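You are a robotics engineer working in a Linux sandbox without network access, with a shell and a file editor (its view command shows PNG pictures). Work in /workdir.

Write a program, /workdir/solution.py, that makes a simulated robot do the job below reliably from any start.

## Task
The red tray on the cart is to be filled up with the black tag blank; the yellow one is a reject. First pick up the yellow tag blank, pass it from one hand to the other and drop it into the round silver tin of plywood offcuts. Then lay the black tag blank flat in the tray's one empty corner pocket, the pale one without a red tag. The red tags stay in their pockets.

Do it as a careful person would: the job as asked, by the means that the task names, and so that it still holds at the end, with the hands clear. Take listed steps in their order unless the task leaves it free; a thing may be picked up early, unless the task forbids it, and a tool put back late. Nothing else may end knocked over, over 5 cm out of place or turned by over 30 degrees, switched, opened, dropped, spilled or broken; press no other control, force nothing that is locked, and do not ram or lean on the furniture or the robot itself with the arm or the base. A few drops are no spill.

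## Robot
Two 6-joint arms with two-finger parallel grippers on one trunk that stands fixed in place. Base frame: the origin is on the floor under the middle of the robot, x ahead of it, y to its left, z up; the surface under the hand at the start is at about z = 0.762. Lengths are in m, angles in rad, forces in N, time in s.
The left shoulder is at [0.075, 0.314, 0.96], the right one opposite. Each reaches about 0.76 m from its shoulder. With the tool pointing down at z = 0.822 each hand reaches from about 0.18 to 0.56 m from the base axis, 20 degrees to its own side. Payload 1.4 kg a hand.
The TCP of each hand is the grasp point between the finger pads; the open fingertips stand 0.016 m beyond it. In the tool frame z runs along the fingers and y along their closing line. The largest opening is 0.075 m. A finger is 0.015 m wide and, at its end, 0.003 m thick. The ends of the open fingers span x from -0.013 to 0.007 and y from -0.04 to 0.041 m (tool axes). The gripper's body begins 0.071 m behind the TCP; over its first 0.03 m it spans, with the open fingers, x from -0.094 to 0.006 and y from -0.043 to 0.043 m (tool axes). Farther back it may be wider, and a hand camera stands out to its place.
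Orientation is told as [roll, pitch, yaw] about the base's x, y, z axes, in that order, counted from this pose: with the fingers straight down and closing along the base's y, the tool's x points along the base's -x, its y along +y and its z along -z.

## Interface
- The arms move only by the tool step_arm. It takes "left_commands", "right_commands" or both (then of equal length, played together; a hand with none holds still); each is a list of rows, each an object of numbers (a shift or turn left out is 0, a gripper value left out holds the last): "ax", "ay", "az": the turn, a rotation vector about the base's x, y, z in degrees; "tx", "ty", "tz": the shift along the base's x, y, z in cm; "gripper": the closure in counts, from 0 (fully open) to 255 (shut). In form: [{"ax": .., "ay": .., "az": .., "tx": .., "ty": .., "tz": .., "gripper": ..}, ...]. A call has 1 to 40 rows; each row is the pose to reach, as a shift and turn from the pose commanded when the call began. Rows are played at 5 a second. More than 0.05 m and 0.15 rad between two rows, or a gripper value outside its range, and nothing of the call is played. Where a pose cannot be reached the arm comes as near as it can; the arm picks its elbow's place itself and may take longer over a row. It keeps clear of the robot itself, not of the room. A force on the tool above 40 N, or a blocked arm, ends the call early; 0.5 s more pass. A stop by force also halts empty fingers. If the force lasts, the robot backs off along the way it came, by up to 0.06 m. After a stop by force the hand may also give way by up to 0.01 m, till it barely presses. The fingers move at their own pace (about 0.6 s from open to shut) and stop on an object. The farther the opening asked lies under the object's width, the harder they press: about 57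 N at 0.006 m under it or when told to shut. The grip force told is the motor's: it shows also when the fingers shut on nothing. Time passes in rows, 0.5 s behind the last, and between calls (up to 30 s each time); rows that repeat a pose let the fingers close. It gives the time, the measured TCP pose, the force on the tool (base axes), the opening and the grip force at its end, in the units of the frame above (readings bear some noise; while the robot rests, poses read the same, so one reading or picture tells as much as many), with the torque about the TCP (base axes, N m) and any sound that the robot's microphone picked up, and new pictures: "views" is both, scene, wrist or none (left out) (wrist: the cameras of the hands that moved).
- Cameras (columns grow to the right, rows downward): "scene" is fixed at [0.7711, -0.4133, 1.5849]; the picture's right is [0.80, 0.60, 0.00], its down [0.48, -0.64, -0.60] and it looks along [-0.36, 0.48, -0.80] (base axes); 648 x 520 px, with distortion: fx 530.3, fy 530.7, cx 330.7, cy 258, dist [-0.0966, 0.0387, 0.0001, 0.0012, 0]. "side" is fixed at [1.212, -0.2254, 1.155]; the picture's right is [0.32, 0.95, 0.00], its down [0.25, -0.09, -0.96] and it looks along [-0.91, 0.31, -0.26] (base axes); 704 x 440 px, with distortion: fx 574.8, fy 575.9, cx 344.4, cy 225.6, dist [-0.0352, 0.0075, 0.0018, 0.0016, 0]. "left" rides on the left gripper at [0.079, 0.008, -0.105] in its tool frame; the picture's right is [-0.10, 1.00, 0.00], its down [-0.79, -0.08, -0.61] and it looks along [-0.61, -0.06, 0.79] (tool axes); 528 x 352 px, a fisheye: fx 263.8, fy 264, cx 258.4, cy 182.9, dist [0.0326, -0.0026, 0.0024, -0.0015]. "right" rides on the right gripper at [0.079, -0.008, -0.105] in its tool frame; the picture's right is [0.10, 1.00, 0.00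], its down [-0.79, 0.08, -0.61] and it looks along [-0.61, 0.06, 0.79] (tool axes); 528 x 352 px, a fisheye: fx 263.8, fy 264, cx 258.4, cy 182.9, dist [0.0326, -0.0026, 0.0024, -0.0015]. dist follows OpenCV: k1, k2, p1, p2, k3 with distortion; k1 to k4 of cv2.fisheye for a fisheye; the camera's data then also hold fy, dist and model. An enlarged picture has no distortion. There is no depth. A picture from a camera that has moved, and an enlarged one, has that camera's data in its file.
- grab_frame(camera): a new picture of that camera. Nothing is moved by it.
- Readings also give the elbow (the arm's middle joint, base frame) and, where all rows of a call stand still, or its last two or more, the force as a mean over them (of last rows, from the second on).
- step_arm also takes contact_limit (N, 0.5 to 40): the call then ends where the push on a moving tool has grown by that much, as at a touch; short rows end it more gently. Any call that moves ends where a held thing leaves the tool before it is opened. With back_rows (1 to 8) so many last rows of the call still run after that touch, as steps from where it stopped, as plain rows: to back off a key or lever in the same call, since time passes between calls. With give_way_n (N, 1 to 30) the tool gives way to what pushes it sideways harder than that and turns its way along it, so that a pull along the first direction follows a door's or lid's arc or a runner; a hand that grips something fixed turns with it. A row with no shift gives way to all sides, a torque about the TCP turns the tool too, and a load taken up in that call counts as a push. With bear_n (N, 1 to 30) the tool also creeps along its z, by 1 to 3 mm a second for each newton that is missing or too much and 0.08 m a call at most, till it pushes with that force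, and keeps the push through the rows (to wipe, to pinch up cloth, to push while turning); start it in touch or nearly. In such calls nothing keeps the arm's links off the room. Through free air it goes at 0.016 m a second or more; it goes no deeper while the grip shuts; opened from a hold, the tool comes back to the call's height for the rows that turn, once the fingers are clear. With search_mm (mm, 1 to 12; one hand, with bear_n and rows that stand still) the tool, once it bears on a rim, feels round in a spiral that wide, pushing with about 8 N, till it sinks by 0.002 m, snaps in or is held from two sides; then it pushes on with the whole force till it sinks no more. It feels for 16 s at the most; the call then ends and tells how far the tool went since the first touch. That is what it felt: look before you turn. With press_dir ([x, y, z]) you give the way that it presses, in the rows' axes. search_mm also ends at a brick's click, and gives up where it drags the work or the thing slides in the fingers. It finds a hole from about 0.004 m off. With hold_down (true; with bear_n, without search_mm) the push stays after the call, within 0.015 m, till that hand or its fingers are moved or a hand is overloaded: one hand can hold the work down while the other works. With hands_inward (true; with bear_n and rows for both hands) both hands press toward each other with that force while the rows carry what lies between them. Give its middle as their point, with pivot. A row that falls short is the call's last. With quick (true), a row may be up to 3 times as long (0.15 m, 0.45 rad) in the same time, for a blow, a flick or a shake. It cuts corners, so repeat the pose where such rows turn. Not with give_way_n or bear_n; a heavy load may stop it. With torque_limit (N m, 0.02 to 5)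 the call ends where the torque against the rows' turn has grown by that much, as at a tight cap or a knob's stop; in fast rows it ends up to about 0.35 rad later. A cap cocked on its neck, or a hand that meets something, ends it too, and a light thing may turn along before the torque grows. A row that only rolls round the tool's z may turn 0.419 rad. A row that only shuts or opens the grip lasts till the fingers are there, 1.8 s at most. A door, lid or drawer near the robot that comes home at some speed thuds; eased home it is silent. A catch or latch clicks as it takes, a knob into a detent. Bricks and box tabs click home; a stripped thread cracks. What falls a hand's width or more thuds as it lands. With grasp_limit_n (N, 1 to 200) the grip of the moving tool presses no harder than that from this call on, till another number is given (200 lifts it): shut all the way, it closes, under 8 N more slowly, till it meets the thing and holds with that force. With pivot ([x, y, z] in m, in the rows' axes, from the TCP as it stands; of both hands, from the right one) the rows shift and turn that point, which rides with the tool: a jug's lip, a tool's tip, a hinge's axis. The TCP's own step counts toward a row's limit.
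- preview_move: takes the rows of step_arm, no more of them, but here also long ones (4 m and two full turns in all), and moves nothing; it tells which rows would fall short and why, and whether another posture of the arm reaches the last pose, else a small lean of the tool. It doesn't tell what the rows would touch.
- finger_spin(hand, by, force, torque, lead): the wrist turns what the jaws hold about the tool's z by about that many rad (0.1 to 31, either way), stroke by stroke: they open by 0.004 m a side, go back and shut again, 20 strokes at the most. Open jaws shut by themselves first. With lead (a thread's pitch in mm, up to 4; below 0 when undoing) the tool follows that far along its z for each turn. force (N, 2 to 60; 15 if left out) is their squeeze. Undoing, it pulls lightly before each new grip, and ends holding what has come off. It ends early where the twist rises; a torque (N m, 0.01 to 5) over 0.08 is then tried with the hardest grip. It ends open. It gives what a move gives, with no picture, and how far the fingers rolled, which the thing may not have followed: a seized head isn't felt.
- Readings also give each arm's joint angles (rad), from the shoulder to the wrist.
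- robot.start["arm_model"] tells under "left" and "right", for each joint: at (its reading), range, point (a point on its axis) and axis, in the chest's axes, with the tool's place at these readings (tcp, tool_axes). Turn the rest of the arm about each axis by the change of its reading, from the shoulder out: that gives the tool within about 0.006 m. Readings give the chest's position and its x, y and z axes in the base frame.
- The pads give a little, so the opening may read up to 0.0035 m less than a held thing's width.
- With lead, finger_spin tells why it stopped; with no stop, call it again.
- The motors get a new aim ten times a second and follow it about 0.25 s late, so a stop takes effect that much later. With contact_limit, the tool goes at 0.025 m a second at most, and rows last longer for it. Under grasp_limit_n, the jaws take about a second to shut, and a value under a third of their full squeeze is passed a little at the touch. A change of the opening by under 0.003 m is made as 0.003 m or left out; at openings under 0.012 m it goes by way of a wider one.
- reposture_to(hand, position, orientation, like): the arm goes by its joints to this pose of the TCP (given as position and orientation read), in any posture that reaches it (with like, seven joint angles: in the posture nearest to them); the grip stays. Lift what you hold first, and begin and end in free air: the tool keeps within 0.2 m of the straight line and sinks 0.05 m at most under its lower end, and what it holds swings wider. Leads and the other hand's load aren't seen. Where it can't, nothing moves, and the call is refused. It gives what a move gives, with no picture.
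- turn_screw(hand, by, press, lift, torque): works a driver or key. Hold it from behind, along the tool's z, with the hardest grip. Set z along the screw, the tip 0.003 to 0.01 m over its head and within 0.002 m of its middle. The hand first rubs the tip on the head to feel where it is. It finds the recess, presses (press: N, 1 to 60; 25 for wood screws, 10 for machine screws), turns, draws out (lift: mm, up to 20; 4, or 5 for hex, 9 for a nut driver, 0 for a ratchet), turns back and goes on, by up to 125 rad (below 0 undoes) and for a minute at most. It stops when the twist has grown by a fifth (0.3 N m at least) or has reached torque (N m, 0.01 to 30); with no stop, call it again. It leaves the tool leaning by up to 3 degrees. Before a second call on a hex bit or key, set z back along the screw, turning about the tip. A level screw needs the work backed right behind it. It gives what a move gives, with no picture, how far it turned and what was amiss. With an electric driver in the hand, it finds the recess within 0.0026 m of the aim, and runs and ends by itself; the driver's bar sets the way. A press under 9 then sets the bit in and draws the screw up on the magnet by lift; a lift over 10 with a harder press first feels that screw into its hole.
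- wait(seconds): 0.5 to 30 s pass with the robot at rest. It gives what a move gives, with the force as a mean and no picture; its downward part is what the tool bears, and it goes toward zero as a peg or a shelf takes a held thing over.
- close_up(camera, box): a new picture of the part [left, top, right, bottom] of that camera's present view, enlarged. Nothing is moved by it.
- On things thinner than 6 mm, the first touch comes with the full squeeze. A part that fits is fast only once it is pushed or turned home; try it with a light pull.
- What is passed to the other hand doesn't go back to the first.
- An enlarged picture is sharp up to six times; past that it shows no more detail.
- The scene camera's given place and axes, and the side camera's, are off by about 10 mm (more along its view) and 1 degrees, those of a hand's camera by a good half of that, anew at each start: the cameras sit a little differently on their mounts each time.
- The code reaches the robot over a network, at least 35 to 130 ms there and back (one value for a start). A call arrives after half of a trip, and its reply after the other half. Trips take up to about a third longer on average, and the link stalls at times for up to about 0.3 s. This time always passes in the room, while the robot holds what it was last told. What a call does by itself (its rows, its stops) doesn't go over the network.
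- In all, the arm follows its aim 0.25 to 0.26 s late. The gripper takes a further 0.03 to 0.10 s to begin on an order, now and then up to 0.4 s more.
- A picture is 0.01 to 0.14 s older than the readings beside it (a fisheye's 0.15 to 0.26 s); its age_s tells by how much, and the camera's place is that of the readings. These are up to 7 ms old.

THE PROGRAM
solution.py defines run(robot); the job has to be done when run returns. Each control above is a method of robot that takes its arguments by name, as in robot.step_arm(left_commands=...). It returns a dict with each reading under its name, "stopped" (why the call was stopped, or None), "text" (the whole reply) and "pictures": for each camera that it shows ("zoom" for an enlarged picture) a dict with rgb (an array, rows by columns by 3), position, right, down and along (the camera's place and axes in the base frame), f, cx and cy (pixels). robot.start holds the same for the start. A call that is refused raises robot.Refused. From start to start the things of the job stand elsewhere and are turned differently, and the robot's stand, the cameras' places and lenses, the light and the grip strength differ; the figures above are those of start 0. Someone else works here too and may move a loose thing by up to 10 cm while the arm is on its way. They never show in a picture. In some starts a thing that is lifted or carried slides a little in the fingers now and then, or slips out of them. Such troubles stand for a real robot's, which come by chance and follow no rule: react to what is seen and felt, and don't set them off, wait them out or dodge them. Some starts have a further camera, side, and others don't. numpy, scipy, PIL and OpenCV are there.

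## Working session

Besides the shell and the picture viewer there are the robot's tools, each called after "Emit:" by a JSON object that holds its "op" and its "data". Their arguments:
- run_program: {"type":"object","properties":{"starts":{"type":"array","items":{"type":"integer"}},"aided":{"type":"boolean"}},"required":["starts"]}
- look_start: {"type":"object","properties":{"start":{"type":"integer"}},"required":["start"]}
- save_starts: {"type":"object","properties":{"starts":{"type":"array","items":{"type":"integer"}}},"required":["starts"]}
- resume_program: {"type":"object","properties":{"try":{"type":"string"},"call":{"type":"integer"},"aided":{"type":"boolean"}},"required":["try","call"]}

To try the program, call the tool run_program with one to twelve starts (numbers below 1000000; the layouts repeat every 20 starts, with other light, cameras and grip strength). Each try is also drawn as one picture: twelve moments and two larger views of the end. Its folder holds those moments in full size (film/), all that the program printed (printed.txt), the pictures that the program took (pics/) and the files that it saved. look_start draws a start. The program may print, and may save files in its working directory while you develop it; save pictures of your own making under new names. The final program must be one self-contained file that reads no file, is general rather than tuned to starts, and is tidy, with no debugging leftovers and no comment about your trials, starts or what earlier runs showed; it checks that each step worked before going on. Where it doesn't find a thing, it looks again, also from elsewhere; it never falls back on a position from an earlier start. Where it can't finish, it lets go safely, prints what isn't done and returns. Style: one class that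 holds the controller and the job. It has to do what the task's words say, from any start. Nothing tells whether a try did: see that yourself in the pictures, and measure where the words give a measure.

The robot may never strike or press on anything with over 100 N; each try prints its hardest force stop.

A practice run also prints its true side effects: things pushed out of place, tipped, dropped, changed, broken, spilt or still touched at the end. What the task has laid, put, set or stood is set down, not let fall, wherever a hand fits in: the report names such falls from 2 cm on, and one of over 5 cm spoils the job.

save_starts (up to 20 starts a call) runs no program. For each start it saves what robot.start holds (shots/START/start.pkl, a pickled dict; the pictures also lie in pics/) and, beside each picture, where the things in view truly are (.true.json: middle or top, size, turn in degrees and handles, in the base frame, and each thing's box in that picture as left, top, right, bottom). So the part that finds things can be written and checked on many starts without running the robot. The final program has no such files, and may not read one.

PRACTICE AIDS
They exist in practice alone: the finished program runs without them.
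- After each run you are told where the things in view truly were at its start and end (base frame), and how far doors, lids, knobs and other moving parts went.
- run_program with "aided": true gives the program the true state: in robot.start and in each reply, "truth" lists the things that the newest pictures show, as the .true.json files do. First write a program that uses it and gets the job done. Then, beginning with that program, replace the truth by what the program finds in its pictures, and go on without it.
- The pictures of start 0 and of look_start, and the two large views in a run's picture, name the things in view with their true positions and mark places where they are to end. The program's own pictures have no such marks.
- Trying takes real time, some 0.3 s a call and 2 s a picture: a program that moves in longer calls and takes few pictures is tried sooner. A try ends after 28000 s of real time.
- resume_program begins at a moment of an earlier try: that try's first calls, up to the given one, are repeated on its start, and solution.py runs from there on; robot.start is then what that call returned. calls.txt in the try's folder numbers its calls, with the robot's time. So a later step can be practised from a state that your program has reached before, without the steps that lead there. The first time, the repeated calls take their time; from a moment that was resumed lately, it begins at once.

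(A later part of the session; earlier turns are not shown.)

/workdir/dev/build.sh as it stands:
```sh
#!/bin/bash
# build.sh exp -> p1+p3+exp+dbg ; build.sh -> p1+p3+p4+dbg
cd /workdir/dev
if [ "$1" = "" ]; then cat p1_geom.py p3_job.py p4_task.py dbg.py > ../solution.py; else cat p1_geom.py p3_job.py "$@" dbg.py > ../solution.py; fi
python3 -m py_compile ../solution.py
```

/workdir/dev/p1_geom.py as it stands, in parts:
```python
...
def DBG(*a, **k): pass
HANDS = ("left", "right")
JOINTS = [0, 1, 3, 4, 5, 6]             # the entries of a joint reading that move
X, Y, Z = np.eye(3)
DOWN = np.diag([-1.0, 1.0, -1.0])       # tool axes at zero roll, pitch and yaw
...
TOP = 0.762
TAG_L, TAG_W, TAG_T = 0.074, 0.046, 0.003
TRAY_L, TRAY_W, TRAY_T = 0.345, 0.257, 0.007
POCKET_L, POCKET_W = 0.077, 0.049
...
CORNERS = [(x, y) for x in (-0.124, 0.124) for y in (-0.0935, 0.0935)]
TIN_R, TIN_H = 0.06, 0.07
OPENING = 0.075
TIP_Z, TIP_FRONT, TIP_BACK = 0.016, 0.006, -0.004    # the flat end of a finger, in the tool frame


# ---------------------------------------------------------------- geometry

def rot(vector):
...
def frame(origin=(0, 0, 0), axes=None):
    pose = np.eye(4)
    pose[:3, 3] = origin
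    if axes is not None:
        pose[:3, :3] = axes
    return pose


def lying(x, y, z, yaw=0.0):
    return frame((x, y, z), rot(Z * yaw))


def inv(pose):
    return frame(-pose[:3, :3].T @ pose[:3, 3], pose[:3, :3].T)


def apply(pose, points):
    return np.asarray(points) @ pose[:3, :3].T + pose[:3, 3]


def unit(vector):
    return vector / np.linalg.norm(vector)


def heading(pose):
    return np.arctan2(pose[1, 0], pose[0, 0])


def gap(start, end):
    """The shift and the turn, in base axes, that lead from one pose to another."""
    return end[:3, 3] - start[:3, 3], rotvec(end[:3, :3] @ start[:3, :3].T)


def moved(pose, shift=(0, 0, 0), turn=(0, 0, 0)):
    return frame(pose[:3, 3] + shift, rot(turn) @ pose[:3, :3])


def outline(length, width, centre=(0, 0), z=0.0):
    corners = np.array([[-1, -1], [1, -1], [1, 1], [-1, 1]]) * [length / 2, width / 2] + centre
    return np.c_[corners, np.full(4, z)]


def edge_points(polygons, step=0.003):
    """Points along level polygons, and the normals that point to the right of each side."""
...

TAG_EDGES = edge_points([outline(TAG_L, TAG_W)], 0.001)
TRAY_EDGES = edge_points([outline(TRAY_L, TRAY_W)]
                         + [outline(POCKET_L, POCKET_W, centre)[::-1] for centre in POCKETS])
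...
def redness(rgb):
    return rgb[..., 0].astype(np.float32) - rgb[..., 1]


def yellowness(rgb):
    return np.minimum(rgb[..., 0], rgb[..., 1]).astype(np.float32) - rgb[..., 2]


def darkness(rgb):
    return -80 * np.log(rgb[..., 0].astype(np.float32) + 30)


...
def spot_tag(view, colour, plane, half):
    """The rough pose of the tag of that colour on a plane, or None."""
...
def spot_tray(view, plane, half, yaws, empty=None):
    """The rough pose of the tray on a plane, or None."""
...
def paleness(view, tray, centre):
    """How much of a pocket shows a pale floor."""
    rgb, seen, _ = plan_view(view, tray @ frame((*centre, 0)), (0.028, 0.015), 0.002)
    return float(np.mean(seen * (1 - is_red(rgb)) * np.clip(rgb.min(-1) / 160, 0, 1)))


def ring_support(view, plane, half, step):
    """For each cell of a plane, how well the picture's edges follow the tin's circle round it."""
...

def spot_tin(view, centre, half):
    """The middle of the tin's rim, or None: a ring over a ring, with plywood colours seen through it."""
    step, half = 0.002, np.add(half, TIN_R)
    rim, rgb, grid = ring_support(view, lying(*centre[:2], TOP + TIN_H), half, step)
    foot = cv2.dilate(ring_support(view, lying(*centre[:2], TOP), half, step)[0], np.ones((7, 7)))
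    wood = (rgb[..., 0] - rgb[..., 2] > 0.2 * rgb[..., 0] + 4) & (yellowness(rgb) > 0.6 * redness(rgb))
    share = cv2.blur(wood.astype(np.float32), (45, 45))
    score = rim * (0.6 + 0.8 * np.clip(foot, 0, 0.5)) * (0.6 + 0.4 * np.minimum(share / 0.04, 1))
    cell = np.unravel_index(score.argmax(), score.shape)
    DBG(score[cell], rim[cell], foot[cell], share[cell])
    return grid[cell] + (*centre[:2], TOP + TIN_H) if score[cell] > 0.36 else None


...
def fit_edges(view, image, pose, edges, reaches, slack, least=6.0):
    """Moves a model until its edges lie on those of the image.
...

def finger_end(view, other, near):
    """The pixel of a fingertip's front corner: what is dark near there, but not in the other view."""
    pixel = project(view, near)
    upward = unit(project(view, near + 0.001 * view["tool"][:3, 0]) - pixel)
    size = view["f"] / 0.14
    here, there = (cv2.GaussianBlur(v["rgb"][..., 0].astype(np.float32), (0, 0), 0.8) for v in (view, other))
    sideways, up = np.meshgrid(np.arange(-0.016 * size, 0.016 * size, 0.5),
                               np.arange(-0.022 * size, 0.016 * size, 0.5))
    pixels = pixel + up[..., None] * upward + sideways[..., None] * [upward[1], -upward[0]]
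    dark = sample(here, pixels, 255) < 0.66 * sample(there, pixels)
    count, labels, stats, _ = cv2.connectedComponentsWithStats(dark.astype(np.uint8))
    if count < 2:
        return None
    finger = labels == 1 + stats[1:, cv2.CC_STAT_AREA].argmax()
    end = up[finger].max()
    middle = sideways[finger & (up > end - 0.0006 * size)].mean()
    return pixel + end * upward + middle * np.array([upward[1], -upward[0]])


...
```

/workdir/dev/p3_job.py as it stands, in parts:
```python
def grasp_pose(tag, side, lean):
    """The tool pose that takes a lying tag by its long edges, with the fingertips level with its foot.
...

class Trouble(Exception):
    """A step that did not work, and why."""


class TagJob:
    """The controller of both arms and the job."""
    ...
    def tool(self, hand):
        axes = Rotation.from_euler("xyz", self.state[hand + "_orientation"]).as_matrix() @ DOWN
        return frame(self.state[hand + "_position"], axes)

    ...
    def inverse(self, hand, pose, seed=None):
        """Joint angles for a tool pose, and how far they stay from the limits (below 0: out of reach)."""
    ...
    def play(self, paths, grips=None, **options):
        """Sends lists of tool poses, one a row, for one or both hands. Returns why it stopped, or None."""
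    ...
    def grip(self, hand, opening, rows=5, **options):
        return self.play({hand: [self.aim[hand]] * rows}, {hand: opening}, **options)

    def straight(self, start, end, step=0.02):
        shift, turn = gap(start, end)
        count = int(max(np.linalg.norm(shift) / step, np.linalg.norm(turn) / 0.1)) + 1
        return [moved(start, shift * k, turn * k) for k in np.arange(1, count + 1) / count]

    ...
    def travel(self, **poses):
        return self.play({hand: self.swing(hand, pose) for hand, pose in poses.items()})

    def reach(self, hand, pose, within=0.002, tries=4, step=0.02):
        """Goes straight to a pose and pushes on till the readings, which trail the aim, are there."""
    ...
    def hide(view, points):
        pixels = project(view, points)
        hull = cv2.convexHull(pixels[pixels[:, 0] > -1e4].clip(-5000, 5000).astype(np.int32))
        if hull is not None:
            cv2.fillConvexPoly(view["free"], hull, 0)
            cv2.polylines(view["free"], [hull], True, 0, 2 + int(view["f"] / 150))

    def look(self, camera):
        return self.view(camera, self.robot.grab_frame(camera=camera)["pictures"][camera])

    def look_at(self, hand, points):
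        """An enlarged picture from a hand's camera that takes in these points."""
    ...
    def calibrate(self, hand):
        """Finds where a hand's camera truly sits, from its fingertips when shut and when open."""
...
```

```bash
cd /workdir/dev
python3 - <<'E'
s=open('p1_geom.py').read()
s=s.replace("TAG_EDGES = edge_points([outline(TAG_L, TAG_W)], 0.001)","TAG_EDGES = edge_points([outline(TAG_L - 2 * BEVEL, TAG_W - 2 * BEVEL)], 0.001)")
s=s.replace("TIN_R, TIN_H","BEVEL = 0.0003                          # the bare rim round a tag's coloured face\nTIN_R, TIN_H",1)
s=s.replace('''def finger_end(''','''def fit_tag(view, colour, guess, slack=(0.02, 0.02, 0.02, 0.1, 0.1, 0.2), reach=0.008):
    """The exact pose of a tag that is near a guess, or None."""
    image = yellowness(view["rgb"]) if colour == "yellow" else darkness(view["rgb"])
    reaches = (reach, reach / 2, 0.002, 0.001, 0.001)
    pose, shown, good = fit_edges(view, image, guess, TAG_EDGES, reaches, slack, 3.0)
    sides = [TAG_EDGES[1] @ normal > 0.5 for normal in (X, Y, -X, -Y)]
    fair = good.sum() > 0.6 * shown.sum() and all(good[side].sum() > 8 for side in sides)
    DBG("  tag", colour, shown.sum(), [int(good[side].sum()) for side in sides], fair, view=view, tag=pose)
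    return pose if fair else None


def fit_tray(view, guess, rough):
    """The exact pose of the tray, or None. A rough guess is tried with several shifts."""
    image, slack = redness(view["rgb"]), (0.02, 0.02, 0.02, 0.1, 0.1, 0.1)
    starts = [guess]
    if rough:
        solid = cv2.morphologyEx(image, cv2.MORPH_CLOSE, np.ones((11, 11)))
        rim = edge_points([outline(TRAY_L, TRAY_W)])
        middle = fit_edges(view, solid, guess, rim, (0.02, 0.012, 0.006), slack)[0]
        starts = [start @ frame((x, y, 0)) for start in (middle, guess)
                  for x in (0, -0.006, 0.006) for y in (0, -0.006, 0.006)]
    fits = [fit_edges(view, image, start, TRAY_EDGES, (0.004, 0.003, 0.002, 0.001, 0.001), slack) for start in starts]
    pose, shown, good = max(fits, key=lambda fit: fit[2].sum())
    ways = [np.abs(TRAY_EDGES[1] @ normal) > 0.5 for normal in (X, Y)]
    fair = all(good[way].sum() > max(25, 0.35 * shown[way].sum()) for way in ways)
    DBG("  tray", [(int(good[way].sum()), int(shown[way].sum())) for way in ways], fair, [int(f[2].sum()) for f in fits] if rough else "", view=view, tray=pose)
    return pose if fair else None


def same_way(pose, like):
    """The pose, or its twin after half a turn, whichever points more like another one."""
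    return pose if pose[:3, 0] @ like[:3, 0] >= 0 else pose @ lying(0, 0, 0, np.pi)


def finger_end(''')
s=s.replace('''    DBG(score[cell], rim[cell], foot[cell], share[cell])
    return grid[cell] + (*centre[:2], TOP + TIN_H) if score[cell] > 0.36 else None''','''    return grid[cell] + rim_plane[:3, 3], score[cell]


def spot_tin(view, centre, half, heights=(0.0,)):
    """The middle of the tin's rim, or None."""
    rim, score = max((tin_match(view, np.add(centre, Z * up), half) for up in heights), key=lambda match: match[1])
    DBG("  tin", rim, score, view=view, points=[rim + TIN_R * rot(Z * a) @ X for a in np.arange(0, 6.28, .1)])
    return rim if score > 0.36 else None''')
s=s.replace('''def spot_tin(view, centre, half):
    """The middle of the tin's rim, or None: a ring over a ring, with plywood colours seen through it."""
    step, half = 0.002, np.add(half, TIN_R)
    rim, rgb, grid = ring_support(view, lying(*centre[:2], TOP + TIN_H), half, step)
    foot = cv2.dilate(ring_support(view, lying(*centre[:2], TOP), half, step)[0], np.ones((7, 7)))''','''def tin_match(view, centre, half):
    """The best place for a ring over a ring with plywood colours seen through it, and its score."""
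    step, half, rim_plane = 0.002, np.add(half, TIN_R), frame(centre)
    rim, rgb, grid = ring_support(view, rim_plane, half, step)
    foot = cv2.dilate(ring_support(view, moved(rim_plane, -Z * TIN_H), half, step)[0], np.ones((7, 7)))''')
open('p1_geom.py','w').write(s)
E
cat > p4_task.py <<'E'

    # ------------------------------------------------------------ finding things

    def rest_pose(self, hand):
        return frame((0.3, 0.36 * SIDE[hand], 1.0), DOWN)

    def rise(self, hand, height=0.88):
        """Lifts a hand straight up, as far towards this height as it reaches."""
        start = self.tool(hand)
        for share in (1.0, 0.7, 0.4):
            pose = moved(start, Z * share * (height - start[2, 3]))
            if height > start[2, 3] and self.inverse(hand, pose, self.joints(hand))[1] > 0:
                return self.play({hand: self.straight(self.aim[hand], pose)})
        return None

    def park(self, *hands):
        for hand in hands:
            self.rise(hand)
        self.travel(**{hand: self.rest_pose(hand) for hand in hands})

    def outlooks(self, hands):
        """Views of the cart from ever more places: the fixed cameras, then these hands' cameras."""
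        for camera in ("scene", "side"):
            if camera in self.lenses:
                yield self.look(camera)
        for y in (0.33, 0.14, 0.48):
            for hand in hands:
                self.rise(hand)
                self.travel(**{hand: frame((0.36, y * SIDE[hand], 0.98), rot(-Y * 0.3) @ DOWN)})
                view = self.look(hand)
                self.park(hand)
                yield view

    def find_tray(self, hands):
        """The tray's rough pose, and which of its corner pockets is the empty one."""
        for view in self.outlooks(hands):
            tray = spot_tray(view, lying(0.5, 0, TOP + TRAY_T), (0.4, 0.8), np.radians(np.arange(0, 180, 3)))
            if tray is not None:
                pale = np.array([paleness(view, tray, corner) for corner in CORNERS])
                if pale.max() > 0.5 and np.sort(pale)[-2] < 0.4 * pale.max():
                    return tray, CORNERS[pale.argmax()]
        raise Trouble("the tray's empty pocket was not found")

    def tin_sightings(self, hands):
        for view in self.outlooks(hands):
            rim = spot_tin(view, (0.47, 0, TOP + TIN_H), (0.25, 0.7))
            if rim is not None:
                yield rim

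    def tag_sightings(self, colour, hands):
        for view in self.outlooks(hands):
            if colour == "black":
                tag = spot_tag(view, colour, self.tray @ frame(Z * TAG_T), (0.3, 0.26))
            else:
                tag = spot_tag(view, colour, lying(0.47, 0, TOP + TAG_T), (0.3, 0.8))
            DBG("sighting", colour, None if tag is None else tag[:3, 3], view=view, tag=tag)
            if tag is not None:
                yield tag

    def see_tag(self, hand, colour, guess):
        """Measures a tag that should be where it was last seen."""
        return fit_tag(self.look_at(hand, apply(guess, outline(TAG_L + 0.03, TAG_W + 0.04))), colour, guess)

    def seek_tag(self, hand, colour, guess):
        """Measures a tag that may lie a hand's width from the guess."""
        view = self.look_at(hand, apply(guess, outline(0.24, 0.24)))
        tag = spot_tag(view, colour, guess, 0.18)
        if tag is None:
            DBG("  none", view=view)
            return None
        tag = same_way(tag, guess)
        exact = fit_tag(view, colour, tag)
        return tag if exact is None else exact

    def prepare(self):
        """Gets an overview, and calibrates both hand cameras over a part of the cart that is bright."""
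        self.tray, self.corner = self.find_tray(HANDS)
        self.tin = next(self.tin_sightings(HANDS), None)
        if self.tin is None:
            raise Trouble("the tin was not found")
        self.park(*HANDS)
        for hand in HANDS:
            spots = [np.array((x, y * SIDE[hand], 0.95)) for y in (0.32, 0.2, 0.44, 0.1) for x in (0.38, 0.33)]
            spots.sort(key=lambda spot: np.linalg.norm((spot + 0.1 * X - self.tin)[:2]) < 0.18)
            for spot in spots:
                self.travel(**{hand: frame(spot, DOWN)})
                if self.calibrate(hand):
                    break
            else:
                raise Trouble(f"the {hand} camera does not show the fingertips clearly")
            self.park(hand)

    # ------------------------------------------------------------ picking a tag up

    def choose_grasp(self, hands, tag, goal=None):
        """The hand, side and lean that reach a tag, and its goal if there is one, most easily."""
        options = []
        for hand in hands:
            for side in (1, -1):
                for lean in LEANS:
                    poses = [grasp_pose(tag, side, lean)]
                    room = self.room(hand, poses[0], moved(poses[0], Z * 0.04))
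                    if goal is not None and room > 0:
                        ends = [grasp_pose(goal, way, lean) for way in (1, -1)]
                        room = min(room, max(self.room(hand, end, moved(end, Z * 0.03)) for end in ends))
                    if room > 0.03:
                        options.append((abs(lean) + 3 * max(0, 0.15 - room) - 0.05 * room, hand, side, lean))
                    if room > 0.15:
                        break
        return min(options)[1:] if options else None

    def hover(self, hand, pose, height):
        """Travels to a pose above the given one, drawn back towards the shoulder as far as is needed."""
        inward = unit((self.chain[hand]["point"][0] - pose[:3, 3]) * (1, 1, 0))
        for back in np.arange(0, 0.13, 0.02):
            above = moved(pose, Z * height + inward * back)
            if self.room(hand, above) > 0.05:
                break
        self.travel(**{hand: above})

    def lowest_tip(self, hand, surface):
        """How high the lowest fingertip stands over a plane."""
        tips = [(x, y * self.opening(hand) / 2, TIP_Z) for x in (TIP_BACK, TIP_FRONT) for y in (-1, 1)]
        return apply(inv(surface) @ self.tool(hand), tips)[:, 2]

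    def take(self, hand, colour, tag, side, lean):
        """Comes down on a tag, measuring it again at each stage, and grips it. Returns its pose in the tool."""
        for height, opening in ((0.04, OPENING), (0.016, OPENING), (0.005, 0.062)):
            if abs(opening - self.opening(hand)) > 0.003:
                self.grip(hand, opening, 2)
            if self.reach(hand, moved(grasp_pose(tag, side, lean), Z * height), 0.002 + 0.05 * height):
                return None
            tag = self.see_tag(hand, colour, tag)
            if tag is None:
                return None
        pressed = 0
        for _ in range(8):
            shift, turn = gap(self.tool(hand), grasp_pose(tag, side, lean))
            DBG("down", shift * 1000, np.degrees(turn), self.lowest_tip(hand, tag) * 1000 + 3, self.state[hand + "_wrist_force"])
            if np.linalg.norm(shift[:2]) > 0.008:
                return None
            if shift[2] > -0.0004 or pressed == 2:
                break
            self.play({hand: self.straight(self.aim[hand], moved(self.aim[hand], shift - Z * 0.001), 0.004)})
            tag = self.see_tag(hand, colour, tag)
            if tag is None:
                return None
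            left = gap(self.tool(hand), grasp_pose(tag, side, lean))[0][2]
            pressed = pressed + 1 if left - shift[2] < 0.0002 and left > -0.0025 else 0
        self.play({hand: [moved(self.aim[hand], -Z * 0.002)]})
        self.grip(hand, 0, 6)
        if not self.holds_edges(hand):
            return None
        tag = self.see_tag(hand, colour, tag)
        if tag is None:
            return None
        DBG("gripped", self.opening(hand), self.lowest_tip(hand, tag) * 1000 + 3, self.state[hand + "_wrist_force"])
        held = inv(self.tool(hand)) @ tag
        self.aim_at_rest(hand)
        self.reach(hand, moved(self.tool(hand), Z * CARRY), 0.004, step=0.01)
        return self.in_hand(hand, colour, held)

    def aim_at_rest(self, hand):
        pass

    def holds_edges(self, hand):
        return abs(self.opening(hand) - TAG_W + 0.001) < 0.004

    def in_hand(self, hand, colour, held):
        """Measures anew how a tag sits between the fingers; None if it is not there."""
        if not self.holds_edges(hand):
            return None
        tag = self.see_tag(hand, colour, self.tool(hand) @ held)
        return None if tag is None else inv(self.tool(hand)) @ tag

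    def pick(self, colour, hands, goal=None):
        """Finds a tag and lifts it with one of these hands. Returns the hand and the tag's pose in its tool."""
        for tag in self.tag_sightings(colour, hands):
            hand = None
            for _ in range(4):
                choice = self.choose_grasp(hands, tag, goal)
                if choice is None:
                    break
                if hand not in (None, choice[0]):
                    self.park(hand)
                hand = choice[0]
                self.hover(hand, grasp_pose(tag, *choice[1:]), 0.1)
                tag = self.seek_tag(hand, colour, tag)
                if tag is None:
                    break
                choice = self.choose_grasp([hand], tag, goal)
                DBG("choice", choice)
                if choice is None:
                    continue
                self.hover(hand, grasp_pose(tag, *choice[1:]), 0.06)
                held = self.take(hand, colour, tag, *choice[1:])
                if held is not None:
                    return hand, held
                self.grip(hand, OPENING)
                self.rise(hand, 0.85)
            if hand is not None:
                self.park(hand)
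        raise Trouble(f"the {colour} tag blank could not be picked up")

    # ------------------------------------------------------------ the yellow tag

    def choose_meeting(self, giver, taker, held):
        """Where the tag is passed: its free end rises towards the taker, low over the cart, away from the tin."""
        options = []
        for x in (0.44, 0.4):
            for y in np.arange(-0.15, 0.21, 0.05):
                base = self.chain[taker]["point"][0]
                for swing in (0, -0.3, 0.3):
                    yaw = np.arctan2(base[1] - y, base[0] - x) + swing
                    tag = lying(x, y, 0.88, yaw) @ frame(axes=rot(-Y * 0.75))
                    room = self.room(giver, tag @ inv(held))
                    for side in (1, -1) if room > 0 else ():
                        both = min(room, self.room(taker, pinch_pose(tag, side), pinch_view(tag, side)))
                        clear = np.linalg.norm((tag[:3, 3] - self.tin)[:2])
                        if both > 0.05:
                            options.append((min(both, 0.3) - 5 * max(0, 0.2 - clear) + x - 0.2 * abs(y), len(options), tag, side))
        if not options:
            raise Trouble("the hands cannot meet")
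        return max(options)[2:]

    def hand_over(self, giver, taker, held):
        """The taker pinches the faces of the tag's free end. Returns the tag's pose in its tool, or None."""
        held = same_way(held, np.eye(4))
        tag, side = self.choose_meeting(giver, taker, held)
        DBG("meeting", tag[:3, 3], np.degrees(heading(tag)), side)
        self.rise(giver, 0.86)
        self.grip(taker, 0.04, 1)
        self.travel(**{giver: tag @ inv(held)})
        self.reach(giver, tag @ inv(held), 0.004)
        held = self.in_hand(giver, "yellow", held)
        if held is None:
            return None
        tag = self.tool(giver) @ held
        self.travel(**{taker: pinch_view(tag @ frame(X * 0.05), side)})
        self.reach(taker, pinch_view(tag, side), 0.004)
        view = self.look_at(taker, apply(tag, outline(0.13, 0.12)))
        rough = spot_tag(view, "yellow", tag, 0.1)
        DBG("rough", view=view, tag=rough)
        seen = fit_tag(view, "yellow", same_way(rough, tag))
        DBG("offset", gap(tag, seen)[0] * 1000, np.degrees(gap(tag, seen)[1]))
        DBG(self.reach(taker, pinch_pose(seen @ frame(X * 0.045), side), 0.003))
        DBG("standoff", view=self.look_at(taker, apply(seen, outline(0.1, 0.1))), tag=seen)
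        DBG(self.reach(taker, pinch_pose(seen, side), 0.002, step=0.012))
        DBG("in", view=self.look_at(taker, apply(seen, outline(0.1, 0.1))), tag=seen)
        DBG("in", view=self.look('scene'))
        before = {hand: self.tool(hand) for hand in HANDS}
        self.grip(taker, 0, 6)
        DBG("pinched", self.opening(taker), self.opening(giver), [gap(before[h], self.tool(h))[0] * 1000 for h in HANDS], view=self.look(giver))
        self.grip(giver, OPENING)
        self.reach(giver, self.tool(giver) @ frame(-Z * 0.06), tries=0)
        self.park(giver)
        DBG("after", self.opening(taker), view=self.look_at(taker, apply(seen, outline(0.1, 0.1))))
        return inv(pinch_pose(np.eye(4), side))

    def drop_pose(self, hand, held, rim):
        """The tool pose that lets the tag go low in the middle of the tin."""
        outward = (rim - self.chain[hand]["point"][0])[:2]
        options = []
        for lean in (0.5, 0.3, 0.7):
            for roll in (np.pi / 2, -np.pi / 2):
                axes = rot(Z * np.arctan2(outward[1], outward[0])) @ rot(-Y * lean) @ rot(Z * roll) @ DOWN
                corners = apply(frame(axes=axes) @ held, outline(TAG_L, TAG_W))
                origin = rim - corners.mean(0)
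                origin[2] = rim[2] - TIN_H + 0.022 - corners[:, 2].min()
                pose = frame(origin, axes)
                joints, room = self.inverse(hand, pose)
                if min(room, self.room(hand, moved(pose, Z * 0.07))) > 0.05:
                    options.append((abs(lean - 0.5) + 0.2 * abs(joints[5] - self.joints(hand)[5]), len(options), pose))
        if not options:
            raise Trouble("the tin is out of reach")
        return min(options)[2]

    def drop_in_tin(self, hand, held):
        rim = self.tin
        self.rise(hand, 0.93)
        for height in (0.12, 0.07):
            self.hover(hand, self.drop_pose(hand, held, rim), height)
            view = self.look_at(hand, apply(frame(rim), outline(0.24, 0.24)))
            rim = spot_tin(view, rim, 0.16, np.arange(-0.018, 0.02, 0.006))
        DBG(self.reach(hand, self.drop_pose(hand, held, rim), 0.004, step=0.012))
        DBG("low", self.opening(hand), view=self.look(hand))
        self.grip(hand, 0.02)
        self.rise(hand, 0.93)
        DBG("dropped", view=self.look_at(hand, apply(frame(rim), outline(0.2, 0.2))))
        self.grip(hand, OPENING, 1)
        self.park(hand)

    # ------------------------------------------------------------ the black tag

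    def see_both(self, hand, tray, tag, rough=False):
        """Measures the tray and the black tag in one picture; either may come out as None."""
        pocket = tray @ frame((*self.corner, 0))
        view = self.look_at(hand, np.vstack([apply(pose, outline(0.16, 0.15)) for pose in (pocket, tag)]))
        found = fit_tag(view, "black", tag)
        self.hide(view, apply(tag if found is None else found, outline(TAG_L + 0.006, TAG_W + 0.004)))
        if rough:
            guess = spot_tray(view, tray, (0.24, 0.2), np.radians(np.arange(-15, 16, 1.5)), self.corner)
            tray = tray if guess is None else guess
        return fit_tray(view, tray, rough), found

    def lay_in_pocket(self, hand, held):
        tray, tag = self.see_both(hand, self.tray, self.tool(hand) @ held, True)
        DBG("tray err", gap(self.tray, tray)[0] * 1000, np.degrees(gap(self.tray, tray)[1]))
        pocket = same_way(tray @ frame((*self.corner, 0)), tag)
        self.reach(hand, pocket @ frame(Z * (CARRY + TAG_T)) @ inv(held), 0.003)
        for step in range(25):
            tray, tag = self.see_both(hand, tray, self.tool(hand) @ held)
            pocket = same_way(tray @ frame((*self.corner, 0)), tag)
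            held = inv(self.tool(hand)) @ tag
            corners = apply(inv(pocket) @ tag, outline(TAG_L, TAG_W, z=-TAG_T))
            margin = ((POCKET_L / 2, POCKET_W / 2) - np.abs(corners[:, :2])).min()
            goal = pocket @ frame(Z * (TAG_T + (0.005 if step == 0 else 0.0015)))
            shift, turn = gap(tag, goal)
            DBG("servo", shift * 1000, np.degrees(turn), "margin", margin * 1000, "h", corners[:, 2] * 1000, self.lowest_tip(hand, tray) * 1000, self.state[hand + "_wrist_force"])
            if margin > 0.0007 and corners[:, 2].max() < 0.004:
                break
            shift, turn = gap(self.tool(hand), goal @ inv(held))
            self.play({hand: self.straight(self.aim[hand], moved(self.aim[hand], 0.8 * shift, 0.8 * turn))})
        self.grip(hand, 0.056, 3)
        self.reach(hand, moved(self.tool(hand), Z * 0.02), tries=0)
        self.grip(hand, OPENING, 2)
        tray, tag = self.see_both(hand, tray, pocket)
        pocket = same_way(tray @ frame((*self.corner, 0)), tag)
        DBG("laid", apply(inv(pocket) @ tag, outline(TAG_L, TAG_W)).ravel() * 1000)
        self.park(hand)

    def run(self):
        self.prepare()
        giver, held = self.pick("yellow", HANDS)
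        taker = HANDS[1 - HANDS.index(giver)]
        held = self.hand_over(giver, taker, held)
        self.drop_in_tin(taker, held)
        hand, held = self.pick("black", HANDS, self.tray @ frame((*self.corner, TAG_T)))
        self.lay_in_pocket(hand, held)


def run(robot):
    TagJob(robot).run()
E
python3 - <<'E'
s=open('/workdir/dev/p3_job.py').read()
s=s.replace('''class Trouble(''','''def pinch_pose(tag, side):
    """The tool pose that pinches the faces of a tag's front end; side (1 or -1) is the camera's side."""
    return tag @ frame((TAG_L / 2 + TIP_Z - 0.02, 0.003 * side, -TAG_T / 2), np.c_[Y * side, -Z * side, -X])


def pinch_view(tag, side):
    """A pose short of the pinch from which the hand's camera sees the tag's top face."""
    return pinch_pose(tag @ frame((0.08, 0, 0.025), rot(-Y * 0.4)), side)


class Trouble(''')
open('/workdir/dev/p3_job.py','w').write(s)
s=open('/workdir/dev/p1_geom.py').read()
s=s.replace('JOINTS = [','SIDE = {"left": 1, "right": -1}\nJOINTS = [',1)
s=s.replace('''# the flat end of a finger, in the tool frame
''','''# the flat end of a finger, in the tool frame
CARRY = 0.013                           # how high a tag is lifted at first, and the black one carried
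LEANS = np.radians([0, 5, -5, 10, -10, 15, -15, 20, -20, 25, -25, 30])
''')
open('/workdir/dev/p1_geom.py','w').write(s)
E
./build.sh
```

```text
(no output)
```

Emit:
{"op": "run_program", "data": {"starts": [1]}}

```text
start 1: the program ran to its end; ended at 54 s after 49 calls; force stops 0; side effects: yellow blank is still touched; picture: runs/009_start1/film.png
truly, at the start (base frame, m): yellow tag blank middle [0.404, 0.485, 0.764], turned -100.0 degrees; offcut tin middle [0.42, -0.254, 0.797], turned -10.0 degrees; black tag blank middle [0.365, 0.1, 0.771], turned -90.0 degrees; red tray corner pocket top [0.341, -0.024, 0.766], turned -90.0 degrees; red tag blank middle [0.342, 0.224, 0.768], turned -90.0 degrees; red tag blank middle [0.342, 0.141, 0.768], turned -90.0 degrees; red tag blank middle [0.397, 0.224, 0.768], turned -90.0 degrees; red tag blank middle [0.397, 0.141, 0.768], turned -90.0 degrees; red tag blank middle [0.342, 0.059, 0.768], turned -90.0 degrees; red tag blank middle [0.396, -0.024, 0.768], turned -90.0 degrees; red tag blank middle [0.397, 0.059, 0.768], turned -90.0 degrees; red tray middle [0.435, 0.1, 0.765], turned -90.0 degrees; red tag blank middle [0.474, 0.224, 0.768], turned -90.0 degrees; red tag blank middle [0.474, 0.141, 0.768], turned -90.0 degrees; red tag blank middle [0.473, -0.024, 0.768], turned -90.0 degrees; plywood offcut middle [0.396, -0.23, 0.769], turned -136.0 degrees
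truly, at the end (base frame, m): yellow tag blank middle [0.409, 0.009, 0.88], turned -115.0 degrees; offcut tin middle [0.42, -0.254, 0.797], turned -10.0 degrees; black tag blank middle [0.365, 0.1, 0.771], turned -90.0 degrees; red tray corner pocket top [0.341, -0.024, 0.766], turned -90.0 degrees; red tag blank middle [0.397, 0.059, 0.768], turned -90.0 degrees; red tag blank middle [0.396, -0.024, 0.768], turned -90.0 degrees; red tag blank middle [0.474, 0.059, 0.768], turned -90.0 degrees; red tag blank middle [0.473, -0.024, 0.768], turned -90.0 degrees; red tag blank middle [0.342, 0.059, 0.768], turned -90.0 degrees; red tray middle [0.435, 0.1, 0.765], turned -90.0 degrees; red tag blank middle [0.529, 0.059, 0.768], turned -90.0 degrees; red tag blank middle [0.528, -0.024, 0.768], turned -90.0 degrees; red tag blank middle [0.397, 0.141, 0.768], turned -90.0 degrees; red tag blank middle [0.474, 0.141, 0.768], turned -90.0 degrees; red tag blank middle [0.342, 0.141, 0.768], turned -90.0 degrees; red tag blank middle [0.529, 0.141, 0.768], turned -90.0 degrees
                   ~~~~^^^^^^^
TypeError: 'NoneType' object is not subscriptable
```

```bash
cd /workdir; cat > dev/d.sh <<'E'
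#!/bin/bash
cat /workdir/runs/$1/dbg.txt | sed 's/  */ /g; s/\[ /[/g; s/np.float64//g; s/array//g' | cut -c1-${2:-200}
E
chmod +x dev/d.sh; dev/d.sh 009_start1
```

```text
[0|0] tin [0.4 -0.26 0.83] 0.658
[10|1] calib left [3.39 -2.34 -2.2 ] -0.029 0.131
[18|2] calib right [0.56 7.09 1.78] -0.227 0.074
[20|3] sighting yellow [0.38 0.49 0.77]
[26|4] tag yellow 236 [45, 73, 45, 73] True
[26|5] choice ('left', -1, (0.0))
[28|6] tag yellow 236 [45, 73, 45, 73] True
[30|7] tag yellow 236 [45, 73, 45, 73] True
[33|8] tag yellow 236 [45, 73, 45, 73] True
[33|9] down [-0.87 -0.2 -5.38] [-0.1 0.25 0.14] [5.46 5.21 5.43 5.18] [-0.5, 1.6, 0.9]
[34|10] tag yellow 236 [45, 73, 45, 73] True
[34|11] down [-0.88 -0.24 -1.84] [-0.1 0.26 0.15] [1.93 1.67 1.9 1.65] [1.0, 1.0, 3.2]
[35|12] tag yellow 236 [45, 73, 45, 73] True
[35|13] down [-0.8 -0.31 -1.79] [-0.11 0.24 0.14] [1.86 1.63 1.84 1.61] [3.1, 2.2, 5.1]
[36|14] tag yellow 236 [45, 73, 45, 73] True
[36|15] down [-0.73 -0.22 -1.77] [-0.2 0.34 0.18] [1.9 1.58 1.86 1.53] [3.0, 2.7, 6.5]
[39|16] tag yellow 183 [45, 41, 45, 52] True
[39|17] gripped 0.045 [1.48 1.43 1.44 1.39] [-0.6, 0.3, 6.8]
[41|18] tag yellow 183 [45, 42, 45, 51] True
[41|19] meeting [0.4 0. 0.88] -121.4 -1
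[49|20] tag yellow 182 [45, 51, 45, 41] True
[54|21] rough
Traceback (most recent call last):
 File "solution.py", line 984, in run
 try: _run(robot)
 ~~~~^^^^^^^
 File "solution.py", line 958, in run
 TagJob(robot).run()
 ~~~~~~~~~~~~~~~~~^^
 File "solution.py", line 951, in run
 held = self.hand_over(giver, taker, held)
 File "solution.py", line 859, in hand_over
 seen = fit_tag(view, "yellow", same_way(rough, tag))
 ~~~~~~~~^^^^^^^^^^^^
 File "solution.py", line 370, in same_way
 return pose if pose[:3, 0] @ like[:3, 0] >= 0 else pose @ lying(0, 0, 0, np.pi)
 ~~~~^^^^^^^
TypeError: 'NoneType' object is not subscriptable
```

```bash
cd /workdir; ls; ls dev runs; wc -l dev/*.py
```

```text
__pycache__
dev
pics
runs
shots
solution.py
start0
dev:
__pycache__
an1.py
an2.py
an3.py
an4.py
base.py
build.sh
cal3.pkl
d.sh
dbg.py
exp.py
kin.py
ls.py
m0.png
m12.png
m18.png
m6.png
p1_geom.py
p3_job.py
p4_task.py
reach.py
show.py
t1.py
v.png
vis.py
w0.png
w1.png

runs:
002_start1
003_start3
004_start5
004_start6
005_start1
005_start13
006_start1
006_start19
007_start7
008_start7
009_start1
   13 dev/an1.py
   15 dev/an2.py
   16 dev/an3.py
   17 dev/an4.py
   58 dev/base.py
   30 dev/dbg.py
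   38 dev/exp.py
   41 dev/kin.py
   13 dev/ls.py
  406 dev/p1_geom.py
  209 dev/p3_job.py
  343 dev/p4_task.py
   30 dev/reach.py
   31 dev/show.py
   23 dev/t1.py
   67 dev/vis.py
 1350 total
```

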